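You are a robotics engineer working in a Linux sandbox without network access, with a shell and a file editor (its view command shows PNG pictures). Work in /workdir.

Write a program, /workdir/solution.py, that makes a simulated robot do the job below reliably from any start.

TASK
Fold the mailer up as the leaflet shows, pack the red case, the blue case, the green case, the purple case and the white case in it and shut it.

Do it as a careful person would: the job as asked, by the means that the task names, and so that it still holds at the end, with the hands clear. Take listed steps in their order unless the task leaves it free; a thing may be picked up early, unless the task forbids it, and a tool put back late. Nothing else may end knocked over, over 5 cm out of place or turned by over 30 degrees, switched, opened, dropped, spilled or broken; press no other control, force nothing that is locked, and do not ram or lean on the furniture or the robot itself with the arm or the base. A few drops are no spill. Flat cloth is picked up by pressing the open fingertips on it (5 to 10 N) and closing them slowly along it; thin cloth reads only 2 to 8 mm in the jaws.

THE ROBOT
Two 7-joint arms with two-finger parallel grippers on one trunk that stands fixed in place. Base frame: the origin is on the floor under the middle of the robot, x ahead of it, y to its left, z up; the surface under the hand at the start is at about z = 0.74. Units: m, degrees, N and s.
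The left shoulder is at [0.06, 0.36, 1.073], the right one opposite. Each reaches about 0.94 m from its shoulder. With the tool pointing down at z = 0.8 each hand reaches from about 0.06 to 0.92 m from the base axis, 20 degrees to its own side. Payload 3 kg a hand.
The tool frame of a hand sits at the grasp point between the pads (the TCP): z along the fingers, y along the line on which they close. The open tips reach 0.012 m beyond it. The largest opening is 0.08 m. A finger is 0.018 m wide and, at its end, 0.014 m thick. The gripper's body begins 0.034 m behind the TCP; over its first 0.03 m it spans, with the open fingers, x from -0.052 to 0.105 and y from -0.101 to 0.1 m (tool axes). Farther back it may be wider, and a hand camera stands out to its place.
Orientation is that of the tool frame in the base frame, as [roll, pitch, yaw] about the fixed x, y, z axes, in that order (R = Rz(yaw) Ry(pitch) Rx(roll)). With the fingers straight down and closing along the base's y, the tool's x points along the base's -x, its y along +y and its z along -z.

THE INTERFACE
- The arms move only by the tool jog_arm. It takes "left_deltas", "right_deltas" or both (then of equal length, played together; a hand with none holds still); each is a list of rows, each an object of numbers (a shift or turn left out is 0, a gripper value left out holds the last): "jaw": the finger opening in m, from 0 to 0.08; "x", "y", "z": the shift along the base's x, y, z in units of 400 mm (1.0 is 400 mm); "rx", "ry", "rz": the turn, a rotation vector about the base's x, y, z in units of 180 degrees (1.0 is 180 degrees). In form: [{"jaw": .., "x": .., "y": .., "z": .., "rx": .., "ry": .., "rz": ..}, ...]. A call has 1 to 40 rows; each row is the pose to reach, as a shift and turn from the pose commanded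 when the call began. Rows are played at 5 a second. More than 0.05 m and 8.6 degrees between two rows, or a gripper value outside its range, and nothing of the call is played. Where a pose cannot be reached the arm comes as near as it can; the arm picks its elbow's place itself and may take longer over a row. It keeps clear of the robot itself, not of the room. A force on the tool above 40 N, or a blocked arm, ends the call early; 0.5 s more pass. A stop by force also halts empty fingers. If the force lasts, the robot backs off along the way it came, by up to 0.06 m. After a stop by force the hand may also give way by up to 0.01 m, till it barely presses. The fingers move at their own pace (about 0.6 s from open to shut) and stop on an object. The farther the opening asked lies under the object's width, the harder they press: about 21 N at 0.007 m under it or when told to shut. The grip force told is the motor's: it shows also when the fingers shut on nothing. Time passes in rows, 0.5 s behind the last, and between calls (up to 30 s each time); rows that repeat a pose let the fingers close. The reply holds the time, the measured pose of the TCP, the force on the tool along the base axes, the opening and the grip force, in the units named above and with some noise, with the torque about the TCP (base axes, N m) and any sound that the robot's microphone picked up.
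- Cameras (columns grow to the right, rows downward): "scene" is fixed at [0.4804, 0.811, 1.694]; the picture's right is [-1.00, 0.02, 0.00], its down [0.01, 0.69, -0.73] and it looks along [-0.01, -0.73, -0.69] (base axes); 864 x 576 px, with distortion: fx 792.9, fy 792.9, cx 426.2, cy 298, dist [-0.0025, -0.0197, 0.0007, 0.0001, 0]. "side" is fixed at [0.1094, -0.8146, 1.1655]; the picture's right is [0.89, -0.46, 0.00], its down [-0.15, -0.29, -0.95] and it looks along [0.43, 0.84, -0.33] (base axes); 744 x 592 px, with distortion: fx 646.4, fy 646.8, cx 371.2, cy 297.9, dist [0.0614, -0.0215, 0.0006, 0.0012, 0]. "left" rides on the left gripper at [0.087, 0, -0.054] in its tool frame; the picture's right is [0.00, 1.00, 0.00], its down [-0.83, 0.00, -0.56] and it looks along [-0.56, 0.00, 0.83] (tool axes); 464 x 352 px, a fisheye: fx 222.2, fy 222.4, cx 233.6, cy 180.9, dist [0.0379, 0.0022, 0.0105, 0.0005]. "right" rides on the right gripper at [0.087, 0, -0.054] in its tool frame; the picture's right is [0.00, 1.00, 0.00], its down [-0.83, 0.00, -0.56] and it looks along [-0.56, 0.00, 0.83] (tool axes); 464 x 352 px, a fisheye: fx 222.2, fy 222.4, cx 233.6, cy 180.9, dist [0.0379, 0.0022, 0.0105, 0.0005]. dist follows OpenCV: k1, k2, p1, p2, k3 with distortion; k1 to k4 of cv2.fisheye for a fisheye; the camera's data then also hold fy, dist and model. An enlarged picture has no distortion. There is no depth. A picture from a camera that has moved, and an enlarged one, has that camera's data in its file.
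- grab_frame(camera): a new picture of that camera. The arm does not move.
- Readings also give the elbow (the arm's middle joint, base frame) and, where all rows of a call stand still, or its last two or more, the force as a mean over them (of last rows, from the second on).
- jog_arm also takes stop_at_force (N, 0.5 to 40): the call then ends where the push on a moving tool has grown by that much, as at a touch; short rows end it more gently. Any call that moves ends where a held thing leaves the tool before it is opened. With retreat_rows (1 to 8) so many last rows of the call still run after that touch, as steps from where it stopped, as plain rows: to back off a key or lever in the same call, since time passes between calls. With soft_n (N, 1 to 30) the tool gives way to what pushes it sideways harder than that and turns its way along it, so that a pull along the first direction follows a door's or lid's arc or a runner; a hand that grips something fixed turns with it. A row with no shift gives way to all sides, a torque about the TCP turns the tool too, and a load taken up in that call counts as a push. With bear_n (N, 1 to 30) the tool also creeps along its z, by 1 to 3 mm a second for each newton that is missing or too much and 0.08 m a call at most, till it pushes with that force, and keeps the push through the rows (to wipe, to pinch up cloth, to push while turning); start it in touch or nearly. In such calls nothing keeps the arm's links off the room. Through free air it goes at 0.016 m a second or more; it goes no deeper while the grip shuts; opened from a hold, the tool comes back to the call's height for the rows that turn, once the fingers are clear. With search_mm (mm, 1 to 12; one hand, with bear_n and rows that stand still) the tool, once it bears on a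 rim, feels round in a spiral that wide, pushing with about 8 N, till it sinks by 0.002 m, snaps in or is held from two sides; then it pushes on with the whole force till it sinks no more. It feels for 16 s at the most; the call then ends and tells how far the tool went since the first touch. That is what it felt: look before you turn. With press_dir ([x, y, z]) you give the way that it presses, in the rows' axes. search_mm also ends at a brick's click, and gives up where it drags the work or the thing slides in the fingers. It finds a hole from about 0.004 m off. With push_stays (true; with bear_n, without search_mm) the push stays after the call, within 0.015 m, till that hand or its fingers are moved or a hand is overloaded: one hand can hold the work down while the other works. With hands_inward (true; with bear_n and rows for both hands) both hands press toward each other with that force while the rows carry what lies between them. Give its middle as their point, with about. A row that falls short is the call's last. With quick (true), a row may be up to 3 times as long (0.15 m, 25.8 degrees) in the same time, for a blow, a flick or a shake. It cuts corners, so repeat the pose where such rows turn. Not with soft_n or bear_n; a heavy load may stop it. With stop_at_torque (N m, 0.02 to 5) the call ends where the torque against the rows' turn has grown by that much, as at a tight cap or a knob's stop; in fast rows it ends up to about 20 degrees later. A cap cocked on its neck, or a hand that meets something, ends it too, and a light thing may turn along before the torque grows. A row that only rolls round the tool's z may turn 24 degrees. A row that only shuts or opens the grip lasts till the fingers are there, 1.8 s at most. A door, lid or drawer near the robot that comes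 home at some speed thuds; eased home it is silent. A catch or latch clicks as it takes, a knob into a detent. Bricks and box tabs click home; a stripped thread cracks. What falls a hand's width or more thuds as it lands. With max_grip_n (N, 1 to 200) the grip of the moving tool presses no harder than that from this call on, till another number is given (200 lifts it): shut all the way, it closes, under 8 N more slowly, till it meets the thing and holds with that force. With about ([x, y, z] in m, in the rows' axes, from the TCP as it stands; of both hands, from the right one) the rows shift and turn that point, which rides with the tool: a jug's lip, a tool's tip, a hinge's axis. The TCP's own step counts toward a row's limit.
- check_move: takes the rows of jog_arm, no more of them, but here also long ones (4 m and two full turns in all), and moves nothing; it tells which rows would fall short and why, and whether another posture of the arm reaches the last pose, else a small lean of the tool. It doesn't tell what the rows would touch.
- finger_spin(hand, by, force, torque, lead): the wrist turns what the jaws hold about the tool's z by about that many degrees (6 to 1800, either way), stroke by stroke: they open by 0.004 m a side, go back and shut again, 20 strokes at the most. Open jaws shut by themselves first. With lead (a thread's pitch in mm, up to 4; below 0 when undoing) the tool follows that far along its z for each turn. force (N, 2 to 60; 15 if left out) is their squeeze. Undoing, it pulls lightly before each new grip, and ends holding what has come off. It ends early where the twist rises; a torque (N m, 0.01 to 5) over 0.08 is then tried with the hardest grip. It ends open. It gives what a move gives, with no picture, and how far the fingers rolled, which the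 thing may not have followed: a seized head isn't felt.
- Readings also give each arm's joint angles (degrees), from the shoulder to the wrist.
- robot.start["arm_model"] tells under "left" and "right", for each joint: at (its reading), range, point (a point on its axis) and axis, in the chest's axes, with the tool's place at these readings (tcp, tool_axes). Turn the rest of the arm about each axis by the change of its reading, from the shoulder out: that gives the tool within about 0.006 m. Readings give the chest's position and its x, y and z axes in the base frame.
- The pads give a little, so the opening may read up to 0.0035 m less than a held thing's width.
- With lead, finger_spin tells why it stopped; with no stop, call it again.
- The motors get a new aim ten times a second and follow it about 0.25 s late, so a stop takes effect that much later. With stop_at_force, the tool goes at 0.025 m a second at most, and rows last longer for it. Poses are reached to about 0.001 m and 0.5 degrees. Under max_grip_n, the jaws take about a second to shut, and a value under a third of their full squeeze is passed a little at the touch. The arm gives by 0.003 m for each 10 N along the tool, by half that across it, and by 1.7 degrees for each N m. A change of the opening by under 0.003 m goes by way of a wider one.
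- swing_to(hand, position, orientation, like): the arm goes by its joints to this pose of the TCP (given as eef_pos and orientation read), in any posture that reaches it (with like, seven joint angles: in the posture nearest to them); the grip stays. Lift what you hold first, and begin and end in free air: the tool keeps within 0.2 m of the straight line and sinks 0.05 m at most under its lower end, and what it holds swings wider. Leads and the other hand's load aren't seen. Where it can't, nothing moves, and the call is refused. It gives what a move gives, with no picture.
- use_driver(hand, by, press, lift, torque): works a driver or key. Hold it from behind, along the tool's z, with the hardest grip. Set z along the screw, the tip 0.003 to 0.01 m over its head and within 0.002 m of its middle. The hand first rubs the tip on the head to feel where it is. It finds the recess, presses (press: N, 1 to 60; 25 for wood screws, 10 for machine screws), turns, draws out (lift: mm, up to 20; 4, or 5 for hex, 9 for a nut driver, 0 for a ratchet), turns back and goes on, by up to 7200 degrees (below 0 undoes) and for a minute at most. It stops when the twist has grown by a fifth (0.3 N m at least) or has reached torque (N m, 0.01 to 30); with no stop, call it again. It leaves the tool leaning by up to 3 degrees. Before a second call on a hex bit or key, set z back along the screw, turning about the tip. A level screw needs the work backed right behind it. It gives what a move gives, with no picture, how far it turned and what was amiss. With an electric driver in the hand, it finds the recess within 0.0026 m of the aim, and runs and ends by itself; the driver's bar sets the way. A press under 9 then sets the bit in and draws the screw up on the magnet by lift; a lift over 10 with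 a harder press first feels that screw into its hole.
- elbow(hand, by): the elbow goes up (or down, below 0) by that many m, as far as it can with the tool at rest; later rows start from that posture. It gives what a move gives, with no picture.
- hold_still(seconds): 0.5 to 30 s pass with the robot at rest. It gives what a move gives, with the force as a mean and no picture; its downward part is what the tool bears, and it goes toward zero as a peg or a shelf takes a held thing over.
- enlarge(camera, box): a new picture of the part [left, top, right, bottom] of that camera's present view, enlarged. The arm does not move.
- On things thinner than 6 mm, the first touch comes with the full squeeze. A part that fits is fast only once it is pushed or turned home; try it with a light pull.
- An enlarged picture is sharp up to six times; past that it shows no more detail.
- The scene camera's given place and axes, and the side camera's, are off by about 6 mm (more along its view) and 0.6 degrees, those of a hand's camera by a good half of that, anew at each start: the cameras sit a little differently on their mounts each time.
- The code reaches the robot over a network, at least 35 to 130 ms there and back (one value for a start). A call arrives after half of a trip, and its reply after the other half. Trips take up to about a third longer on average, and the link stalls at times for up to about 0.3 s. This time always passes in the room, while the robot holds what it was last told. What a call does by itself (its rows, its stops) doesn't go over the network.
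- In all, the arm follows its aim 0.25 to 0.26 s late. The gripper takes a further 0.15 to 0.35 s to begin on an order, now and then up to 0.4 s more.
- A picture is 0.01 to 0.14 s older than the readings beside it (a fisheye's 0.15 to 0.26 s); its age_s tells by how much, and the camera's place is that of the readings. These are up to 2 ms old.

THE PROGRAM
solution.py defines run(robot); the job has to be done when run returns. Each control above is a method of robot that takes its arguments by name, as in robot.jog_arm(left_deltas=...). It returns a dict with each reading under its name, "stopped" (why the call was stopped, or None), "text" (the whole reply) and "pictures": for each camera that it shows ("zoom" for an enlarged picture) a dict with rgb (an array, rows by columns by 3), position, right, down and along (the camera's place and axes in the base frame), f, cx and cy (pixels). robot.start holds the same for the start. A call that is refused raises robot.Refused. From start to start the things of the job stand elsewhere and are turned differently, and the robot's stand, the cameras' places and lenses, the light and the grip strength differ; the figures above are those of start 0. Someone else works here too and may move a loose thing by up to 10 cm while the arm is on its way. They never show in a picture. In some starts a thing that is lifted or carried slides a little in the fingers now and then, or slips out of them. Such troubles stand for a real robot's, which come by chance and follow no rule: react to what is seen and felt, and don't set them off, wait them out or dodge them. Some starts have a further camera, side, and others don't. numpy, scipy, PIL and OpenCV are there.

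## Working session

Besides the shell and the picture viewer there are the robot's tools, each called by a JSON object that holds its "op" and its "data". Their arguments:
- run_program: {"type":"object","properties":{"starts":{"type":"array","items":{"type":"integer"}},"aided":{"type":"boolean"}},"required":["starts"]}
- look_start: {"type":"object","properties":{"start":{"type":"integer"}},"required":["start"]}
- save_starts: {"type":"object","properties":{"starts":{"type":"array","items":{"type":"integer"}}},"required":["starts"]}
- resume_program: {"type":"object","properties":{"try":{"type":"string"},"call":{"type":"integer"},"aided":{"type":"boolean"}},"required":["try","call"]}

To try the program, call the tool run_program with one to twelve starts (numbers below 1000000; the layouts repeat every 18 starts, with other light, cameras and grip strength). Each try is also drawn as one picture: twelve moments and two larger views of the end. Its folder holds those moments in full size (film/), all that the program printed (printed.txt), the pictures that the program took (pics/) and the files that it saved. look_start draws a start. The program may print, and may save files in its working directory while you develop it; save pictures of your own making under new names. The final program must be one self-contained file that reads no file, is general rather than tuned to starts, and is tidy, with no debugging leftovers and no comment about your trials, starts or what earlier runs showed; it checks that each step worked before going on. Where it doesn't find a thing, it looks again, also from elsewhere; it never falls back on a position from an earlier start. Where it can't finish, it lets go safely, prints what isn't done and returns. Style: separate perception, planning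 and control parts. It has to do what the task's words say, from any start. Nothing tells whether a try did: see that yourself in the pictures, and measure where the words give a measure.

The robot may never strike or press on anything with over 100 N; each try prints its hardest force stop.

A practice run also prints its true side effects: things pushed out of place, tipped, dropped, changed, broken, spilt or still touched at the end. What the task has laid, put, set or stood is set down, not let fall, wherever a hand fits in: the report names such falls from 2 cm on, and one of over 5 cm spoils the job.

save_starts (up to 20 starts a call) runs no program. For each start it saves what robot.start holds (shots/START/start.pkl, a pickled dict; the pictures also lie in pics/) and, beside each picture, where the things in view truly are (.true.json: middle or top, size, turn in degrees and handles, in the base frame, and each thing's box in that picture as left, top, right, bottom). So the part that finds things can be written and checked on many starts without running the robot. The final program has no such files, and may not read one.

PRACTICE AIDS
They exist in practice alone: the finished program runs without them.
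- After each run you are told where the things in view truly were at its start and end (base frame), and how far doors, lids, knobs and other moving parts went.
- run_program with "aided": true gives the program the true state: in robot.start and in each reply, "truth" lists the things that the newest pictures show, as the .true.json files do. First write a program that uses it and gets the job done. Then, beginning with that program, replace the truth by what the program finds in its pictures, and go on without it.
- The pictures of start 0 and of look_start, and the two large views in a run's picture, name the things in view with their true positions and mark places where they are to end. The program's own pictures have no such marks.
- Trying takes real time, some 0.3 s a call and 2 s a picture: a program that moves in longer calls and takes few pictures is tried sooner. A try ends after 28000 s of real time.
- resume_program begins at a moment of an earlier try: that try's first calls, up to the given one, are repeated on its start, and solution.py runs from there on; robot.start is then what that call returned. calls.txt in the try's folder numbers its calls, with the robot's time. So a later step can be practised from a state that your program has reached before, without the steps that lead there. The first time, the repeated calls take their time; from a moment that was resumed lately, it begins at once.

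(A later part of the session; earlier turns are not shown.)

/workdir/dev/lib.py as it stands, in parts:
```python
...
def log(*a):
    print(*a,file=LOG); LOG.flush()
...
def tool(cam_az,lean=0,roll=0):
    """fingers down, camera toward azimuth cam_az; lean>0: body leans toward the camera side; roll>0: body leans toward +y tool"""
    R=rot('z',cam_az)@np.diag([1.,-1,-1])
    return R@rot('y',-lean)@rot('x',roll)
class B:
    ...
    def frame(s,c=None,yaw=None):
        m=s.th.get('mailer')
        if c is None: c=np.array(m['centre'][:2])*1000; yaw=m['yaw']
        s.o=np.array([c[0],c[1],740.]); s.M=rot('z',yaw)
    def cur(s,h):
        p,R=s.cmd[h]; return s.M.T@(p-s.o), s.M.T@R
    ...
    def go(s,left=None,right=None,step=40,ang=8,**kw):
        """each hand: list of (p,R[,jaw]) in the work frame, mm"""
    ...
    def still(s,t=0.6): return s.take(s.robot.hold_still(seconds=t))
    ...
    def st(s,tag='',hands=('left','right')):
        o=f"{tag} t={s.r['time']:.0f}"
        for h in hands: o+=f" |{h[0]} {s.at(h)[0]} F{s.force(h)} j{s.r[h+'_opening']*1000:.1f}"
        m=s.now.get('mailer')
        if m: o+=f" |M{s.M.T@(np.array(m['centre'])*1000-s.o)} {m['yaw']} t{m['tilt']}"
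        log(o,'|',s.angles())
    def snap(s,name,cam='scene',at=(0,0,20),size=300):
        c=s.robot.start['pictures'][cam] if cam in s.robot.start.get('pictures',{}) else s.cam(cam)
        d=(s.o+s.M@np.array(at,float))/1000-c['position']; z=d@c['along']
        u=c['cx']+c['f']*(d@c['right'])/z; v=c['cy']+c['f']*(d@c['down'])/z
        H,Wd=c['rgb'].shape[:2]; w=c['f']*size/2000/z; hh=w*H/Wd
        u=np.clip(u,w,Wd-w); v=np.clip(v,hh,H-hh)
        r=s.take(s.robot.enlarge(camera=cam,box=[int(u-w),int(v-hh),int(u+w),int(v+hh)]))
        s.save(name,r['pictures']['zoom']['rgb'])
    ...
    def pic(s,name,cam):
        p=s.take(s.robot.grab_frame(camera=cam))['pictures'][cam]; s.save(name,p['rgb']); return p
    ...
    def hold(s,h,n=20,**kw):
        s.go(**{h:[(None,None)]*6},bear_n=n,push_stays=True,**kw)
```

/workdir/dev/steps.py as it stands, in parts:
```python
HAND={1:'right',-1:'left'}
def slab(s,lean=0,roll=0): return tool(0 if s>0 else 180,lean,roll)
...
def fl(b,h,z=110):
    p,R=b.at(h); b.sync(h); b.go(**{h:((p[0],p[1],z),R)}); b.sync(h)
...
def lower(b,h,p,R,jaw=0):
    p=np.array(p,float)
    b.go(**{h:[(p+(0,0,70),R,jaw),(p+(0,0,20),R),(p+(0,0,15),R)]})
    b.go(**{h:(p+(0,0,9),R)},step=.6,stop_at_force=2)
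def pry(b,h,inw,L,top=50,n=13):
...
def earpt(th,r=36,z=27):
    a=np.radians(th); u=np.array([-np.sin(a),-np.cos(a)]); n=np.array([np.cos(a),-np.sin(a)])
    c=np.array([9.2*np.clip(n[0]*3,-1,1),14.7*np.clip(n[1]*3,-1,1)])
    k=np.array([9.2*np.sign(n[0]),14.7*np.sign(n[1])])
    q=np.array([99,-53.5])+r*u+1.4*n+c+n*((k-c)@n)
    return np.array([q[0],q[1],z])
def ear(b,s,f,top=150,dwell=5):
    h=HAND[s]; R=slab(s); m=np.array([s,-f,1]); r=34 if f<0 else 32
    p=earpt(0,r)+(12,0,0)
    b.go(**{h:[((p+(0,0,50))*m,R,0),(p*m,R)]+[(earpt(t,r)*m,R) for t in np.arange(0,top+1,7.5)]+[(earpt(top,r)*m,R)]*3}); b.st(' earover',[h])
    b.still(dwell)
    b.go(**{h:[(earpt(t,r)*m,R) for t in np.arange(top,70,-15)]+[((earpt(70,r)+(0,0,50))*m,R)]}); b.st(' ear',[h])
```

```bash
cd /workdir && ./show
```

```text
/workdir/runs/016_start4
start t=101 |l [-133.1   -4.4   88.7] F[-0.8  0.6 -0.9] j0.0 |r [71.2 -1.2 15.1] F[ 1.9 -4.6 14.8] j0.0 |M[0. 0. 1.] -76.0 t0 | ls=80 rbe=-1 rfe=-1 rs=81
t30 t=106 |l [-98.6 -95.   34.4] F[-0.6 -0.5  0. ] j0.0 |M[0.2 1.  1. ] -76.0 t0 | lfe=16 ls=90 rbe=-1 rfe=-1 rs=81
t60 t=109 |l [-86.6 -84.3  34.7] F[-0.1 -0.7  0.7] j0.0 |M[0.2 1.  1. ] -76.0 t0 | lfe=50 ls=87 rbe=-1 rfe=-1 rs=81
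t90 t=111 |l [-72.6 -69.3  35.8] F[-0.8 -0.9  0.1] j0.0 |M[0.2 1.  1. ] -76.0 t0 | lfe=85 ls=88 rbe=-1 rfe=-1 rs=81
t110 t=113 |l [-63.7 -58.9  35.1] F[ 0.5 -0.8  0.6] j0.0 |M[0.2 1.  1. ] -76.0 t0 | lfe=105 ls=87 rbe=-1 rfe=-1 rs=81
t130 t=115 |l [-69.1 -50.8  35.3] F[ 0.6 -1.2  0.7] j0.0 |M[0.5 1.9 1. ] -76.0 t0 | lfe=125 ls=81 rbe=-1 rfe=-1 rs=81
t150 t=117 |l [-77.1 -43.1  35.1] F[ 0.1  0.1 -0.4] j0.0 |M[0.5 1.9 1. ] -76.0 t0 | lfe=146 ls=75 rbe=-1 rfe=-1 rs=81
t165 t=119 |l [-82.5 -37.8  34.9] F[-0.3  0.7  0.7] j0.0 |M[-0.5  2.2  1. ] -76.0 t0 | lfe=159 ls=72 rbe=-1 rfe=-1 rs=81
 ear t=127 |l [-82.3 -79.6  86.1] F[-1.3  0.   0. ] j0.0 |M[-0.5  2.2  1. ] -76.0 t0 | lfe=94 ls=72 rbe=-1 rfe=-1 rs=81
```

View /workdir/v/m.png

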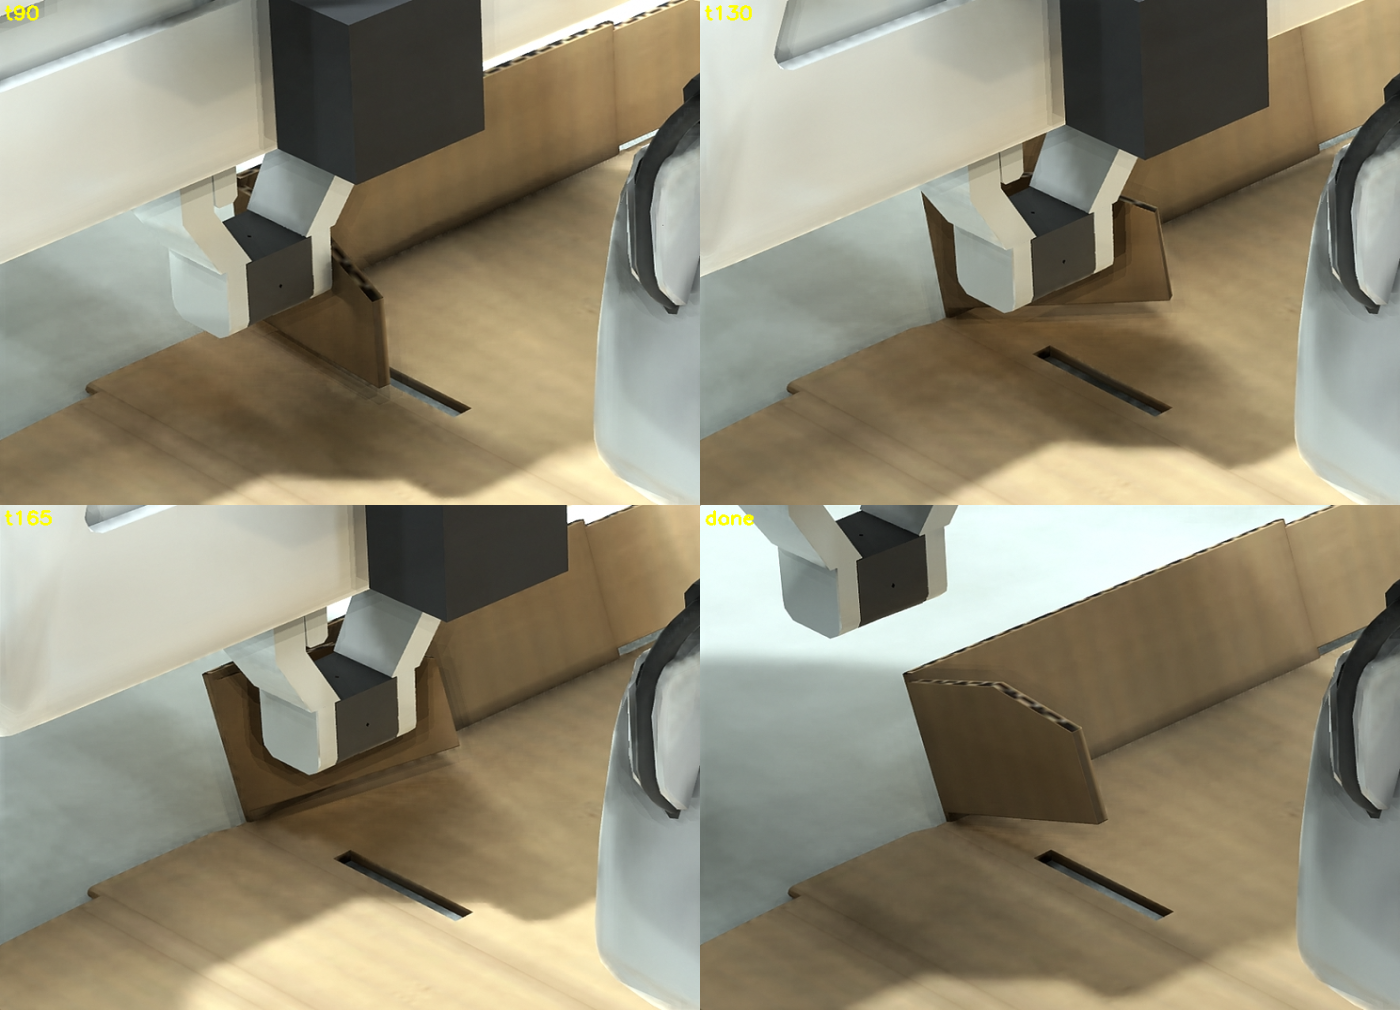

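```bash
cd /workdir && tail -5 runs/016_start4/calls.txt && python3 - <<'E'
s=open('dev/steps.py').read()
i=s.index('def ear(b')
s=s[:i]+'''def ear(b,s,f,top=150,dwell=4):
    h=HAND[s]; R=slab(s); m=np.array([s,-f,1]); r=30
    def pt(t): return (earpt(t,r,35)+(3,0,0))*m
    p=pt(0)+(12*s,0,0)
    b.go(**{h:[(p+(0,0,50),R,0),(p,R)]+[(pt(t),R) for t in np.arange(0,top+1,7.5)]+[(pt(top),R)]*3}); b.st(' earover',[h])
    b.still(dwell)
    b.go(**{h:[(pt(t),R) for t in np.arange(top,70,-15)]+[(pt(70)+(0,0,50),R)]}); b.st(' ear',[h])
def pin2(b,h,p,R,jaw=0,n=28):
    x,y=p; z=15
    b.go(**{h:[((x,y,100),R,jaw),((x,y,z+8),R),((x,y,z+2.5),R)]})
    b.go(**{h:((x,y,8),R)},step=.8,stop_at_force=2)
    b.hold(h,n,press_dir=[0,0,-1]); b.st('pin',[h])
'''
open('dev/steps.py','w').write(s)
E
cat > dev/e12.py <<'E'
def run(robot):
    b=B(robot); b.frame(); b.st('start')
    ear(b,-1,1)
    fl(b,'right'); b.go(right=((130,0,110),slab(1))); b.frame();  pin2(b,'left',(-55,0),slab(-1),20,20)
    ear(b,1,-1); ear(b,1,1); b.snap('ears','side',(0,0,20),350)
    fl(b,'left'); b.frame()
    b.go(right=[((100,-100,130),slab(1)),((0,-150,130),tool(-90))],left=((-50,85,110),slab(-1),80))
    lower(b,'right',(-50,-153,0),tool(-90)); b.st('low')
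    pin2(b,'left',(-50,85),slab(-1),80,28)
    b.snap('pin','side',(0,-40,20),350)
    c=pry(b,'right',(0,1,0),82,top=20,n=11); b.snap('pry','side',(0,-40,20),350)
E
./mk dev/steps.py dev/e12.py
```

```text
44 119.2 s jog_arm
45 119.3 s enlarge
46 125.0 s hold_still
47 127.3 s jog_arm
48 127.5 s enlarge
```

{"op": "resume_program", "data": {"try": "016_start4", "call": 48, "aided": true}}

```text
start 4: the program ran to its end; ended at 200 s after 29 calls; force stops 0; side effects: parcel is still touched; parcel lid is still touched; picture: runs/017_start4/film.png
truly, at the start (base frame, m): mailer middle [0.547, 0.011, 0.741], turned -76.0 degrees; red case middle [0.559, 0.287, 0.753], turned -109.0 degrees; mailer inside top [0.549, 0.012, 0.743], turned -76.0 degrees; blue case middle [0.748, 0.236, 0.753], turned 63.0 degrees; green case middle [0.633, 0.238, 0.753], turned -141.0 degrees; purple case middle [0.435, -0.18, 0.753], turned -25.0 degrees; white case middle [0.752, -0.123, 0.753], turned 8.0 degrees; mailer right back ear middle [0.647, -0.083, 0.741], turned to 0.0 degrees (shut 90.0, open 0.0); mailer right side middle [0.575, -0.101, 0.741], turned to 0.0 degrees (shut 90.0, open 0.0); mailer right lid wing middle [0.716, -0.056, 0.741], turned to 0.0 degrees (shut 90.0, open 0.0); wooden cloth tray middle [0.564, -0.32, 0.76], turned -90.0 degrees; mailer right front ear middle [0.501, -0.118, 0.741], turned to 0.0 degrees (shut 90.0, open 0.0); mailer back wall middle [0.621, 0.029, 0.741], turned to -0.0 degrees (shut 90.0, open 0.0); mailer lid middle [0.689, 0.045, 0.741], turned to -0.0 degrees (shut 90.0, open 0.0); casting flask middle [0.734, 0.48, 0.816], turned 90.0 degrees; mailer lid flap middle [0.752, 0.061, 0.741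], turned to 0.0 degrees (shut 90.0, open 0.0)
truly, at the end (base frame, m): mailer middle [0.559, 0.01, 0.741], turned -77.0 degrees; red case middle [0.559, 0.287, 0.753], turned -109.0 degrees; mailer inside top [0.56, 0.011, 0.743], turned -77.0 degrees; blue case middle [0.748, 0.236, 0.753], turned 63.0 degrees; green case middle [0.633, 0.238, 0.753], turned -141.0 degrees; purple case middle [0.461, -0.134, 0.753], turned -21.0 degrees; white case middle [0.752, -0.123, 0.753], turned 8.0 degrees; mailer left back ear middle [0.592, 0.101, 0.764], turned to 89.3 degrees (shut 90.0, open 0.0); mailer back wall middle [0.632, 0.028, 0.741], turned to 0.1 degrees (shut 90.0, open 0.0); mailer inner wall middle [0.446, -0.017, 0.759], turned to 7.2 degrees (shut 90.0, open 0.0); mailer wall top middle [0.465, -0.012, 0.75], turned to 8.3 degrees (shut 90.0, open 0.0); mailer lid middle [0.7, 0.044, 0.741], turned to -0.1 degrees (shut 90.0, open 0.0); mailer left lid wing middle [0.678, 0.147, 0.741], turned to 0.1 degrees (shut 90.0, open 0.0); mailer front wall middle [0.486, -0.007, 0.745], turned to 10.6 degrees (shut 90.0, open 0.0); mailer left front ear middle [0.49, 0.075, 0.765], turned to 93.8 degrees (shut 90.0, open 0.0); mailer left side middle [0.535, 0.108, 0.76], turned to 76.3 degrees (shut 90.0, open 0.0)
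truly, parts that move: mailer right back ear turns from 90 (shut) to 0 (open) degrees: 0 at the start, -1.1 to 151.7 on the way, 88.2 at the end; mailer right side turns from 90 (shut) to 0 (open) degrees: 0 at the start, 0 to 80.8 on the way, 76.9 at the end; mailer right lid wing turns from 90 (shut) to 0 (open) degrees: 0 at the start, 0 to 0 on the way, -0 at the end; mailer right front ear turns from 90 (shut) to 0 (open) degrees: 0 at the start, -1.1 to 149.9 on the way, 86.9 at the end; mailer back wall turns from 90 (shut) to 0 (open) degrees: -0 at the start, -0 to 0.2 on the way, 0.1 at the end; mailer lid turns from 90 (shut) to 0 (open) degrees: -0 at the start, -0.1 to -0 on the way, -0.1 at the end; mailer lid flap turns from 90 (shut) to 0 (open) degrees: 0 at the start, 0 to 0 on the way, 0 at the end; mailer left side turns from 90 (shut) to 0 (open) degrees: 79.7 at the start, 72.6 to 89.4 on the way, 76.3 at the end
```

```bash
cd /workdir && ./show
```

```text
/workdir/runs/017_start4
start t=127 |l [-81.7 -82.3  85.7] F[-0.7  0.7 -0.8] j0.0 |r [71.5 -1.3 14.9] F[ 1.2 -5.6 29.1] j0.1 |M[0. 0. 1.] -76.0 t0 | lfe=94 ls=73 rbe=-1 rfe=-1 rs=81
 earover t=134 |l [-78.3  43.6  34.4] F[0.3 0.5 1. ] j0.0 |M[0. 0. 1.] -76.0 t0 | lbe=153 lfe=94 ls=77 rbe=-1 rfe=-1 rs=81
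 ear t=141 |l [-83.4  79.   83.9] F[-0.4  0.3 -0.6] j0.0 |M[0. 0. 1.] -76.0 t0 | lbe=89 ls=76 rbe=-1 rfe=-1 rs=81
pin t=149 |l [-56.1   0.5  15. ] F[-5.4 -3.  20.7] j19.8 |M[0. 0. 1.] -76.0 t0 | lbe=89 lfe=94 ls=76 rbe=-1 rfe=-1 rs=81
 earover t=156 |r [ 77.3 -44.   35.9] F[-0.6 -0.  -0.8] j0.1 |M[0.2 1.  1. ] -76.0 t0 | lbe=89 lfe=94 ls=76 rfe=150 rs=80
 ear t=162 |r [ 84.  -80.7  84.5] F[-0.7  0.5  0.1] j0.1 |M[1.2 0.7 1. ] -76.0 t0 | lbe=89 lfe=94 ls=76 rfe=87 rs=76
 earover t=169 |r [77.9 41.6 35.8] F[-1.   0.4  0.6] j0.1 |M[1.2 0.7 1. ] -76.0 t0 | lbe=89 lfe=94 ls=76 rbe=152 rfe=87 rs=79
 ear t=176 |r [84.2 77.6 86.3] F[-0.  -0.1 -0.1] j0.1 |M[1.2 0.7 1. ] -76.0 t0 | lbe=89 lfe=94 ls=76 rbe=88 rs=77
low t=185 |l [-49.5  85.8 112.6] F[-0.   0.6 -0.2] j79.7 |r [ -49.  -153.2   12.3] F[0.5 0.1 0.5] j0.1 |M[0. 0. 1.] -76.0 t0 | lbe=89 lfe=94 ls=76
pin t=191 |l [-48.4  86.1  15.1] F[-6.7 -7.4 29.3] j80.0 |M[0.2 1.  1. ] -76.0 t0 | lbe=89 lfe=94 ls=76
 push t=196 |r [ -48.8 -143.6   12.7] F[  0.6 -10.    2.6] j0.1 |M[1.7 2.7 1. ] -77.0 t0 | lbe=89 lfe=94 ls=76
 pre 3.8342014998976595
 rise t=200 |r [ -48.8 -138.4   39.2] F[-0.5 -6.4  0.3] j0.1 |M[1.9 3.6 1. ] -77.0 t0 | fw=11 iw=7 lbe=89 lfe=94 ls=76 wt=8
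```

View /workdir/v/m.png

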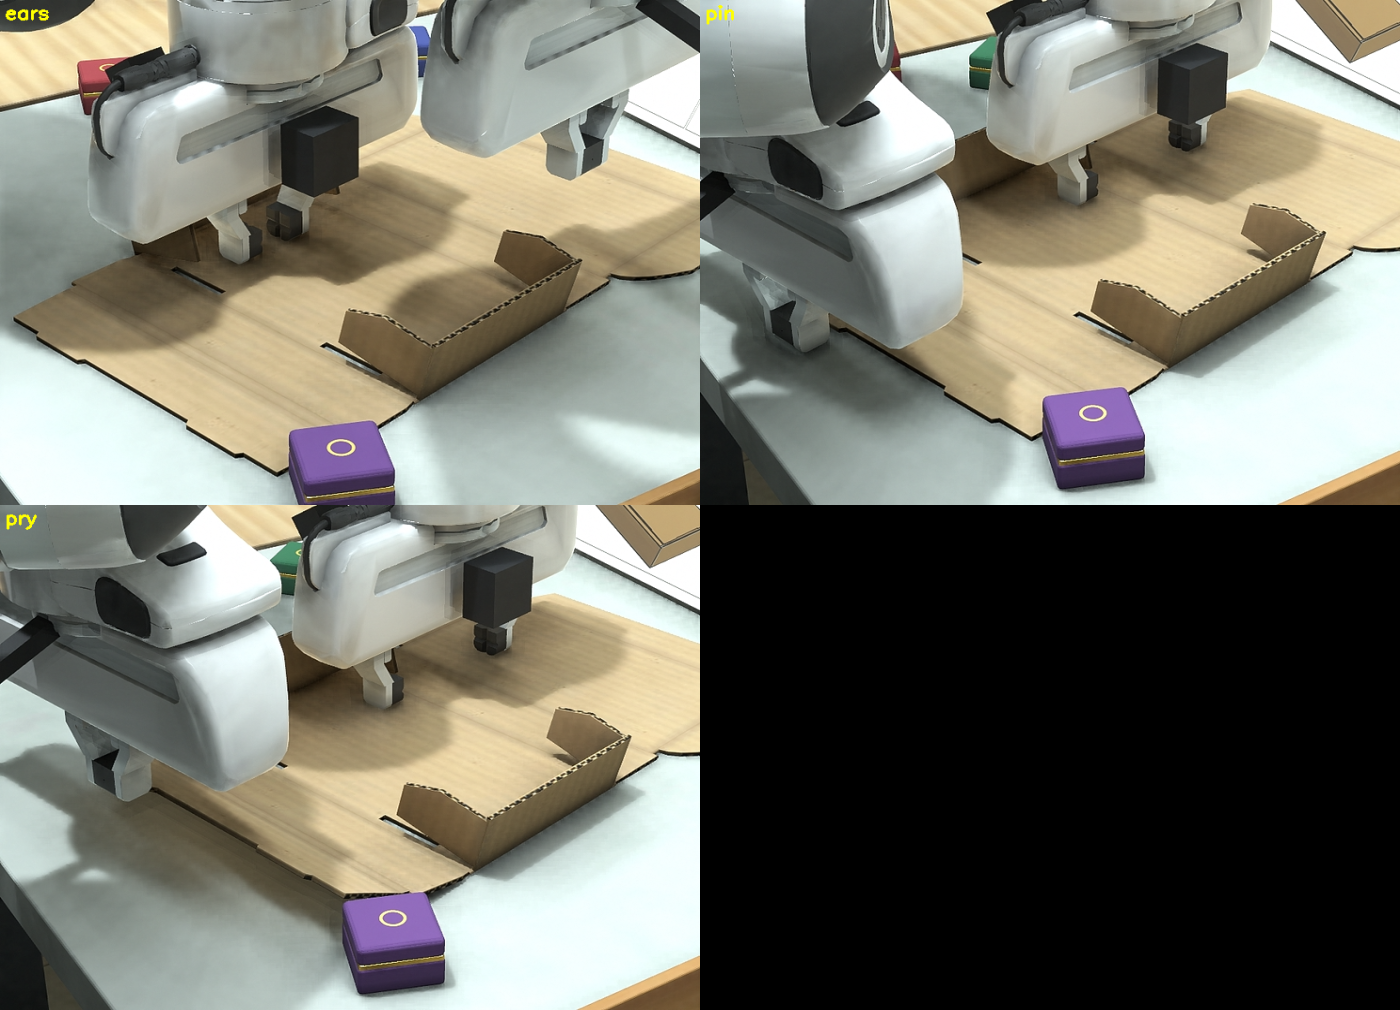

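```bash
cd /workdir && tail -3 runs/017_start4/calls.txt && cat > dev/e13.py <<'E'
def run(robot):
    b=B(robot); b.frame(); b.st('start')
    R=tool(-90); x=b.cur('right')[0][0]
    def P(yf,zt): return ((x,yf-9.2,zt+12.2),R)
    for yf,zt in ((-120,38),(-105,48),(-85,54),(-68,56)):
        b.go(right=[P(yf,zt)],step=3); b.st('raise',['right'])
    b.snap('up','side',(0,-40,40),350)
    b.go(right=[P(-120,56),P(-140,110)],step=15); b.st('rel',['right'])
    b.snap('rel','side',(0,-40,40),350)
    R=slab(1); x=68; J=50
    def Q(yi,zt,j=J): return ((x,yi-j/2,zt+12.2),R,j)
    b.go(right=[Q(-150,110),Q(-150,45)]); b.st('slab',['right'])
    for yi,zt in ((-110,48),(-85,56),(-70,60),(-55,60),(-42,56),(-32,48),(-28,42)):
        b.go(right=[Q(yi,zt)],step=3); b.st('push',['right'])
        if yi in(-70,-42,-28): b.snap('push%d'%yi,'side',(30,-40,40),250)
E
./mk dev/steps.py dev/e13.py
```

```text
75 196.4 s jog_arm
76 199.9 s jog_arm
77 199.9 s enlarge
```

{"op": "resume_program", "data": {"try": "017_start4", "call": 77, "aided": true}}

```text
start 4: the program ran to its end; ended at 225 s after 19 calls; force stops 2, the hardest at 40 N; side effects: parcel is still touched; parcel lid is still touched; picture: runs/018_start4/film.png
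truly, at the start (base frame, m): mailer middle [0.547, 0.011, 0.741], turned -76.0 degrees; red case middle [0.559, 0.287, 0.753], turned -109.0 degrees; mailer inside top [0.549, 0.012, 0.743], turned -76.0 degrees; blue case middle [0.748, 0.236, 0.753], turned 63.0 degrees; green case middle [0.633, 0.238, 0.753], turned -141.0 degrees; purple case middle [0.435, -0.18, 0.753], turned -25.0 degrees; white case middle [0.752, -0.123, 0.753], turned 8.0 degrees; mailer right back ear middle [0.647, -0.083, 0.741], turned to 0.0 degrees (shut 90.0, open 0.0); mailer right side middle [0.575, -0.101, 0.741], turned to 0.0 degrees (shut 90.0, open 0.0); mailer right lid wing middle [0.716, -0.056, 0.741], turned to 0.0 degrees (shut 90.0, open 0.0); wooden cloth tray middle [0.564, -0.32, 0.76], turned -90.0 degrees; mailer right front ear middle [0.501, -0.118, 0.741], turned to 0.0 degrees (shut 90.0, open 0.0); mailer back wall middle [0.621, 0.029, 0.741], turned to -0.0 degrees (shut 90.0, open 0.0); mailer lid middle [0.689, 0.045, 0.741], turned to -0.0 degrees (shut 90.0, open 0.0); casting flask middle [0.734, 0.48, 0.816], turned 90.0 degrees; mailer lid flap middle [0.752, 0.061, 0.741], turned to 0.0 degrees (shut 90.0, open 0.0)
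truly, at the end (base frame, m): mailer middle [0.557, 0.01, 0.741], turned -76.0 degrees; red case middle [0.559, 0.287, 0.753], turned -109.0 degrees; mailer inside top [0.559, 0.01, 0.743], turned -76.0 degrees; blue case middle [0.748, 0.236, 0.753], turned 63.0 degrees; green case middle [0.633, 0.238, 0.753], turned -141.0 degrees; purple case middle [0.446, -0.164, 0.753], turned -21.0 degrees; white case middle [0.752, -0.123, 0.753], turned 8.0 degrees; mailer right front ear middle [0.507, -0.105, 0.76], turned to -1.0 degrees (shut 90.0, open 0.0); mailer left back ear middle [0.59, 0.1, 0.764], turned to 89.2 degrees (shut 90.0, open 0.0); mailer back wall middle [0.63, 0.027, 0.741], turned to 0.0 degrees (shut 90.0, open 0.0); mailer lid middle [0.698, 0.044, 0.741], turned to -0.0 degrees (shut 90.0, open 0.0); mailer front wall middle [0.484, -0.008, 0.742], turned to 0.0 degrees (shut 90.0, open 0.0); mailer left lid wing middle [0.676, 0.147, 0.742], turned to 0.1 degrees (shut 90.0, open 0.0); mailer wall top middle [0.463, -0.013, 0.742], turned to -0.0 degrees (shut 90.0, open 0.0); mailer inner wall middle [0.442, -0.018, 0.742], turned to -0.0 degrees (shut 90.0, open 0.0); mailer right side middle [0.581, -0.087, 0.76], turned to 80.8 degrees (shut 90.0, open 0.0)
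truly, parts that move: mailer right back ear turns from 90 (shut) to 0 (open) degrees: 0 at the start, -1.1 to 0 on the way, -1 at the end; mailer right side turns from 90 (shut) to 0 (open) degrees: 0 at the start, 0 to 80.8 on the way, 80.8 at the end; mailer right lid wing turns from 90 (shut) to 0 (open) degrees: 0 at the start, 0 to 0 on the way, -0 at the end; mailer right front ear turns from 90 (shut) to 0 (open) degrees: 0 at the start, -1 to 0 on the way, -1 at the end; mailer back wall turns from 90 (shut) to 0 (open) degrees: -0 at the start, -0 to 0.2 on the way, 0 at the end; mailer lid turns from 90 (shut) to 0 (open) degrees: -0 at the start, -0.1 to -0 on the way, -0 at the end; mailer lid flap turns from 90 (shut) to 0 (open) degrees: 0 at the start, 0 to 0 on the way, 0 at the end; mailer left front ear turns from 90 (shut) to 0 (open) degrees: 93.9 at the start, 93.8 to 93.9 on the way, 93.8 at the end
```

```bash
cd /workdir && ./show
```

```text
/workdir/runs/018_start4
start t=196 |l [-49.   87.5  15.2] F[-1.2  0.6  2.1] j80.2 |r [  -3.  -181.6   39.2] F[ 0.2 -0.   0.2] j0.0 |M[0. 0. 1.] -76.0 t0 | lbe=89 ls=76
raise t=200 |r [  -2.7 -130.6   49.6] F[-0.5  0.5 -0.4] j0.0 |M[0. 0. 1.] -76.0 t0 | lbe=89 lfe=94 ls=76
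raise t=202 |r [  -3.1 -115.7   60. ] F[ 0.1 -0.4  0.5] j0.0 |M[0. 0. 1.] -76.0 t0 | lbe=89 lfe=94 ls=76
   ! ['right hand out of reach, approached as far as the arm can: row 5 (row 5: the arm would meet the other arm; short by 0.005 m and 0.0 degrees)']
raise t=204 |r [  -3.  -105.7   63.2] F[ 1.1 -0.7  0.5] j0.0 |M[0. 0. 1.] -76.0 t0 | lbe=89 lfe=94 ls=76
   ! ['right hand out of reach, approached as far as the arm can: row 1 (row 1: the arm would meet the other arm; short by 0.003 m and 0.0 degrees)']
raise t=204 |r [  -2.9 -105.6   63.3] F[-0.6  0.  -0.2] j0.0 |M[0. 0. 1.] -76.0 t0 | lbe=89 lfe=94 ls=76
rel t=207 |r [  -1.9 -177.2  115.3] F[-0.1 -0.6  0. ] j0.0 |M[0. 0. 1.] -76.0 t0 | lbe=89 lfe=94 ls=76
slab t=210 |r [  66.5 -203.4   50.2] F[-0.3  0.2  0.9] j49.7 |M[0. 0. 1.] -76.0 t0 | lbe=89 ls=76 rfe=-1
push t=214 |r [  67.6 -164.2   54.1] F[-0.7  0.1  0.4] j49.7 |M[0. 0. 1.] -76.0 t0 | lbe=89 ls=76 rfe=-1
push t=216 |r [  67.5 -138.4   62.8] F[ 0.  -0.4 -0.5] j49.7 |M[0. 0. 1.] -76.0 t0 | lbe=89 ls=76 rfe=-1
push t=218 |r [  67.6 -123.8   66.3] F[ 1.  -1.1  0. ] j49.7 |M[0. 0. 1.] -76.0 t0 | lbe=89 ls=76 rfe=-1
push t=220 |r [  67.7 -109.7   66.4] F[-0.3 -0.3  0.3] j49.7 |M[0. 0. 1.] -76.0 t0 | lbe=89 ls=76 rfe=-1
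push t=221 |r [ 68.4 -96.6  62.8] F[-0.5  0.1  0.9] j49.7 |M[0. 0. 1.] -76.0 t0 | lbe=89 ls=76 rfe=-1
push t=223 |r [ 67.9 -86.2  54.8] F[0.1 0.9 0. ] j49.7 |M[0. 0. 1.] -76.0 t0 | lbe=89 rfe=-1 rs=81
push t=224 |r [ 67.4 -82.   48.7] F[0.2 0.7 0.8] j49.7 |M[0. 0. 1.] -76.0 t0 | lbe=89 rfe=-1 rs=81
```

View /workdir/v/m.png

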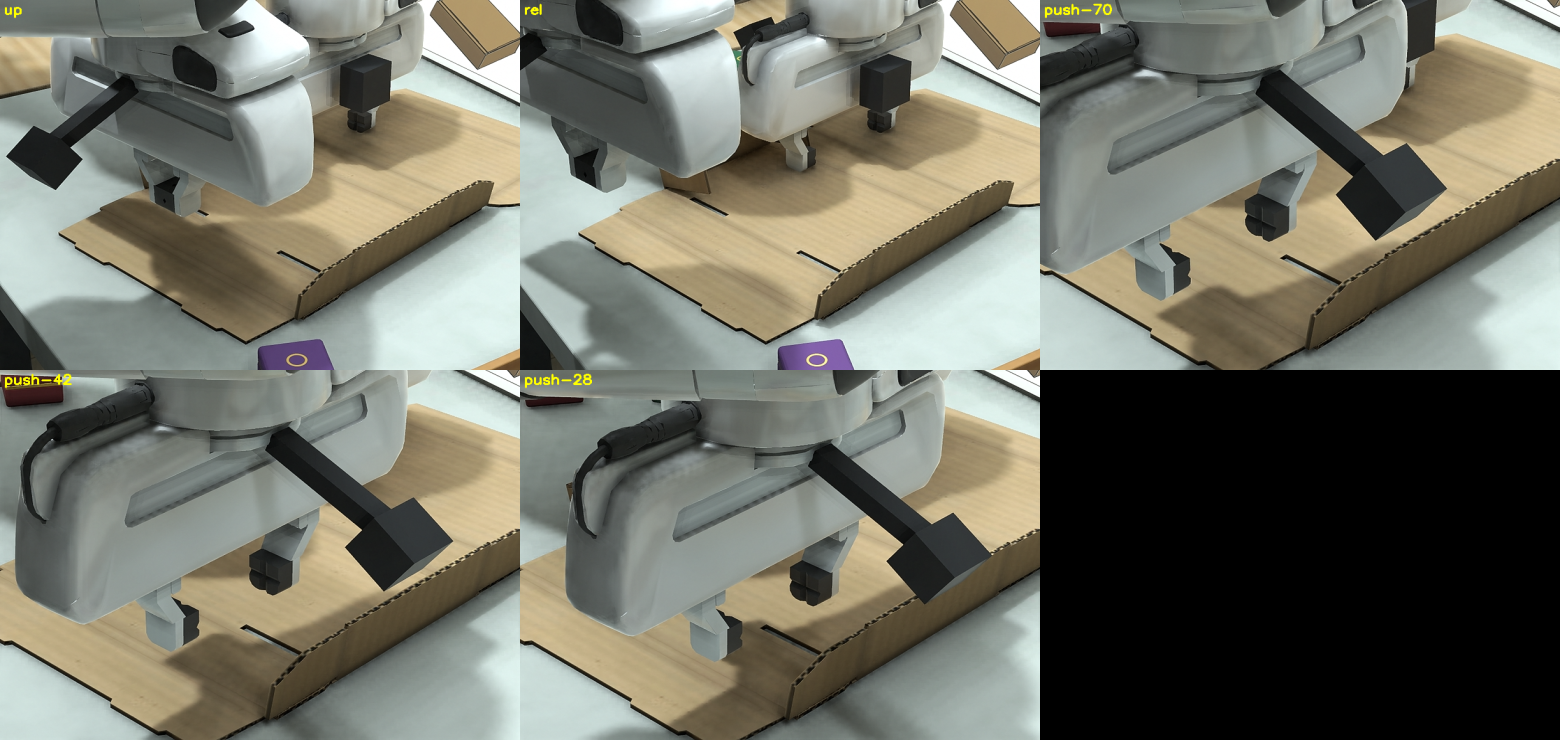

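```bash
cd /workdir && ls runs/018_start4 && paste <(sed -n 46,80p runs/017_start4/calls.txt) <(sed -n 46,80p runs/018_start4/calls.txt); cat runs/018_start4/printed.txt | head
```

```text
calls.txt
film
film.png
log.txt
pics
printed.txt
s_01.png
s_02.png
s_03.png
s_04.png
s_05.png
solution.py
46 124.8 s hold_still	46 124.8 s hold_still
47 127.2 s jog_arm	47 127.2 s jog_arm
48 127.3 s enlarge	48 127.3 s enlarge
49 134.1 s jog_arm	49 134.1 s jog_arm
50 138.8 s hold_still	50 138.7 s hold_still
51 140.9 s jog_arm	51 140.9 s jog_arm
52 142.2 s jog_arm	52 142.1 s jog_arm
53 143.2 s jog_arm	53 143.1 s jog_arm
54 145.7 s jog_arm	54 145.6 s jog_arm
55 147.3 s jog_arm	55 147.1 s jog_arm
56 149.1 s jog_arm	56 148.8 s jog_arm
57 155.5 s jog_arm	57 150.7 s jog_arm
58 160.1 s hold_still	58 155.3 s hold_still
59 162.5 s jog_arm	59 157.5 s jog_arm
60 169.3 s jog_arm	60 164.3 s jog_arm
61 173.9 s hold_still	61 168.8 s hold_still
62 176.1 s jog_arm	62 171.1 s jog_arm
63 176.2 s grab_frame	63 171.2 s grab_frame
64 176.3 s enlarge	64 171.3 s enlarge
65 177.6 s jog_arm	65 172.6 s jog_arm
66 181.6 s jog_arm	66 176.6 s jog_arm
67 183.2 s jog_arm	67 178.2 s jog_arm
68 185.3 s jog_arm	68 181.2 s jog_arm
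69 186.7 s jog_arm	69 182.6 s jog_arm
70 188.9 s jog_arm	70 185.6 s jog_arm
71 190.7 s jog_arm	71 187.3 s jog_arm
72 190.8 s enlarge	72 187.4 s enlarge
73 193.2 s jog_arm	73 189.2 s jog_arm
74 195.1 s jog_arm	74 191.0 s jog_arm
75 196.4 s jog_arm	75 192.3 s jog_arm
76 199.9 s jog_arm	76 195.8 s jog_arm
77 199.9 s enlarge	77 195.8 s enlarge
	78 200.1 s jog_arm
	79 202.1 s jog_arm
	80 203.7 s jog_arm
```

View /workdir/runs/018_start4/film.png

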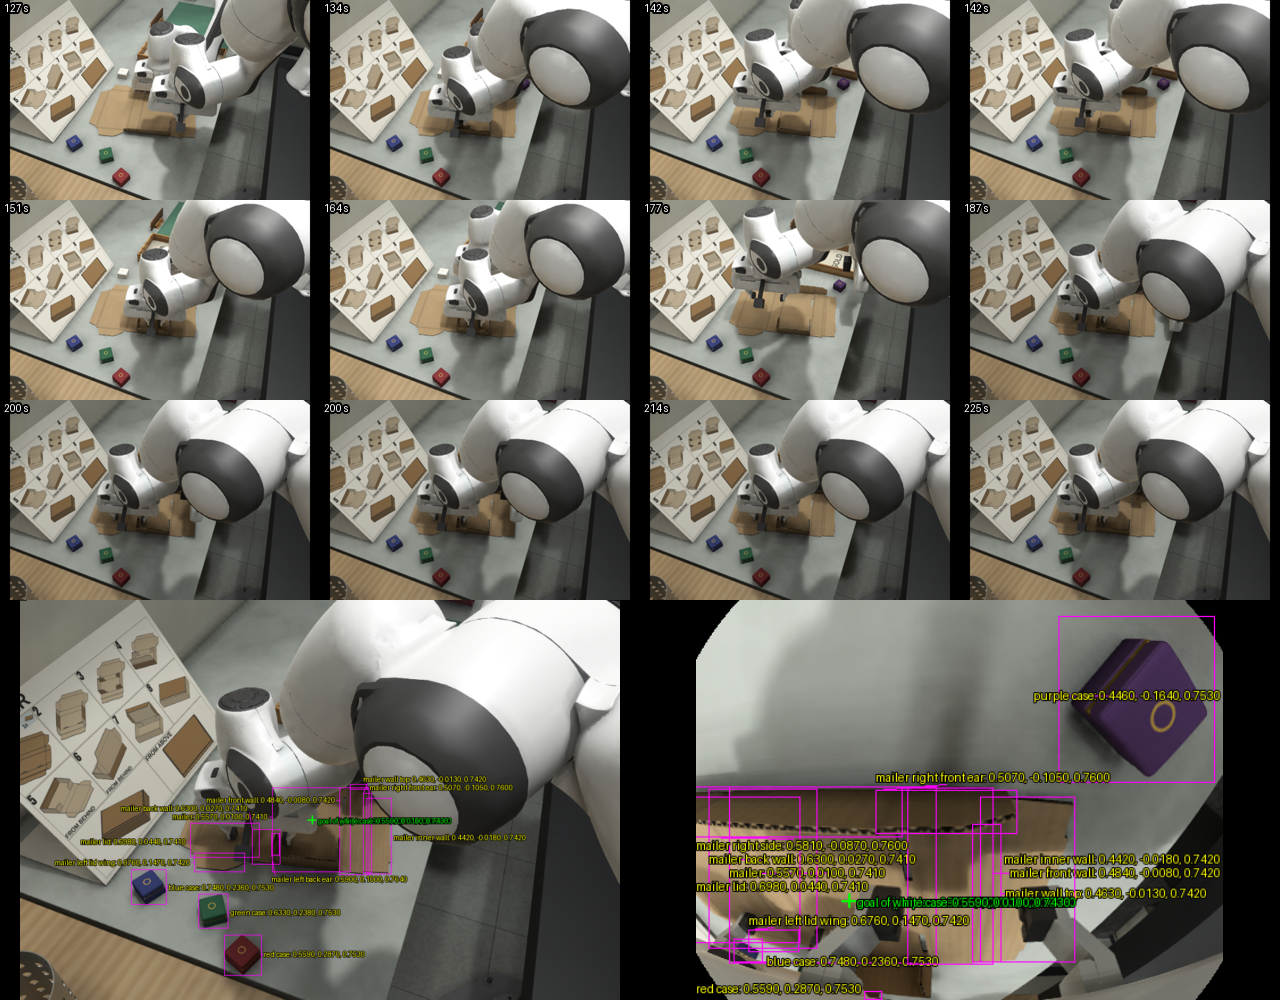

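```bash
cd /workdir && cat > dev/e14.py <<'E'
def run(robot):
    b=B(robot); b.frame(); b.st('start')
    def pc():
        b.pic('r','right'); t=b.th.get('purple case')
        if t: log('   purple',b.M.T@(np.array(t['centre'])*1000-b.o),t['yaw'])
    pc()
    s=1;f=-1;h='right'; R=slab(s); m=np.array([s,-f,1]); r=30
    def pt(t): return (earpt(t,r,35)+(3,0,0))*m
    p=pt(0)+(12*s,0,0); log(p)
    b.go(right=(p+(0,0,50),R,0)); b.st('above'); pc()
    b.go(right=(p,R)); b.st('down'); pc()
    b.snap('x','side',(120,-90,20),250)
E
./mk dev/steps.py dev/e14.py
```

```text
(no output)
```

{"op": "resume_program", "data": {"try": "018_start4", "call": 56, "aided": true}}

```text
start 4: the program ran to its end; ended at 152 s after 7 calls; force stops 0; side effects: parcel is still touched; ring case purple is still touched; picture: runs/019_start4/film.png
truly, at the start (base frame, m): mailer middle [0.547, 0.011, 0.741], turned -76.0 degrees; red case middle [0.559, 0.287, 0.753], turned -109.0 degrees; mailer inside top [0.549, 0.012, 0.743], turned -76.0 degrees; blue case middle [0.748, 0.236, 0.753], turned 63.0 degrees; green case middle [0.633, 0.238, 0.753], turned -141.0 degrees; purple case middle [0.435, -0.18, 0.753], turned -25.0 degrees; white case middle [0.752, -0.123, 0.753], turned 8.0 degrees; mailer right back ear middle [0.647, -0.083, 0.741], turned to 0.0 degrees (shut 90.0, open 0.0); mailer right side middle [0.575, -0.101, 0.741], turned to 0.0 degrees (shut 90.0, open 0.0); mailer right lid wing middle [0.716, -0.056, 0.741], turned to 0.0 degrees (shut 90.0, open 0.0); wooden cloth tray middle [0.564, -0.32, 0.76], turned -90.0 degrees; mailer right front ear middle [0.501, -0.118, 0.741], turned to 0.0 degrees (shut 90.0, open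 0.0); mailer back wall middle [0.621, 0.029, 0.741], turned to -0.0 degrees (shut 90.0, open 0.0); mailer lid middle [0.689, 0.045, 0.741], turned to -0.0 degrees (shut 90.0, open 0.0); casting flask middle [0.734, 0.48, 0.816], turned 90.0 degrees; mailer lid flap middle [0.752, 0.061, 0.741], turned to 0.0 degrees (shut 90.0, open 0.0)
truly, at the end (base frame, m): mailer middle [0.554, 0.011, 0.741], turned -76.0 degrees; red case middle [0.559, 0.287, 0.753], turned -109.0 degrees; mailer inside top [0.556, 0.012, 0.743], turned -76.0 degrees; blue case middle [0.748, 0.236, 0.753], turned 63.0 degrees; green case middle [0.633, 0.238, 0.753], turned -141.0 degrees; purple case middle [0.481, -0.153, 0.754], turned -21.0 degrees; white case middle [0.752, -0.123, 0.753], turned 8.0 degrees; mailer right front ear middle [0.504, -0.104, 0.76], turned to -1.0 degrees (shut 90.0, open 0.0); mailer left side middle [0.53, 0.109, 0.76], turned to 76.4 degrees (shut 90.0, open 0.0); mailer left front ear middle [0.485, 0.076, 0.765], turned to 93.8 degrees (shut 90.0, open 0.0); mailer left back ear middle [0.587, 0.102, 0.764], turned to 89.3 degrees (shut 90.0, open 0.0); mailer right side middle [0.577, -0.085, 0.76], turned to 80.7 degrees (shut 90.0, open 0.0); mailer back wall middle [0.627, 0.029, 0.741], turned to 0.1 degrees (shut 90.0, open 0.0); mailer front wall middle [0.481, -0.006, 0.742], turned to 0.0 degrees (shut 90.0, open 0.0); mailer wall top middle [0.459, -0.012, 0.742], turned to -0.0 degrees (shut 90.0, open 0.0); mailer inner wall middle [0.439, -0.017, 0.742], turned to -0.0 degrees (shut 90.0, open 0.0)
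truly, parts that move: mailer right back ear turns from 90 (shut) to 0 (open) degrees: 0 at the start, -1.1 to 0 on the way, -1 at the end; mailer right side turns from 90 (shut) to 0 (open) degrees: 0 at the start, 0 to 80.7 on the way, 80.7 at the end; mailer right lid wing turns from 90 (shut) to 0 (open) degrees: 0 at the start, 0 to 0 on the way, 0 at the end; mailer right front ear turns from 90 (shut) to 0 (open) degrees: 0 at the start, -1 to 0 on the way, -1 at the end; mailer back wall turns from 90 (shut) to 0 (open) degrees: -0 at the start, -0 to 0.2 on the way, 0.1 at the end; mailer lid turns from 90 (shut) to 0 (open) degrees: -0 at the start, -0.1 to -0 on the way, -0.1 at the end; mailer lid flap turns from 90 (shut) to 0 (open) degrees: 0 at the start, 0 to 0 on the way, 0 at the end; mailer left front ear turns from 90 (shut) to 0 (open) degrees: 93.9 at the start, 93.8 to 93.9 on the way, 93.8 at the end
```

```bash
cd /workdir && ./show
```

```text
/workdir/runs/019_start4
start t=149 |l [-56.1   0.3  15. ] F[-6.4 -2.6 17.5] j19.7 |r [129.8   0.  110.2] F[ 0.4  0.2 -0.3] j0.0 |M[0. 0. 1.] -76.0 t0 | lbe=89 lfe=94 ls=76 rbe=-1 rfe=-1 rs=81
   purple [ 157.5 -161.9   13. ] -25.0
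[124.6 -83.5  35. ]
above t=150 |l [-56.    0.4  14.9] F[-6.3 -3.  19.4] j19.7 |r [126.3 -83.3  85.1] F[-0.7  0.2  0.4] j0.0 |M[0. 0. 1.] -76.0 t0 | lbe=89 lfe=94 ls=76 rfe=-1 rs=81
   purple [ 147.8 -126.5   13. ] -22.0
down t=151 |l [-55.9   0.4  14.9] F[-3.7 -3.8 19.1] j19.7 |r [124.5 -83.4  38.4] F[-0.7 -1.3 10.6] j0.0 |M[ 1.  -0.2  1. ] -76.0 t0 | lbe=89 lfe=94 ls=76 rfe=-1 rs=81
   purple [ 142.4 -110.7   14. ] -21.0
```

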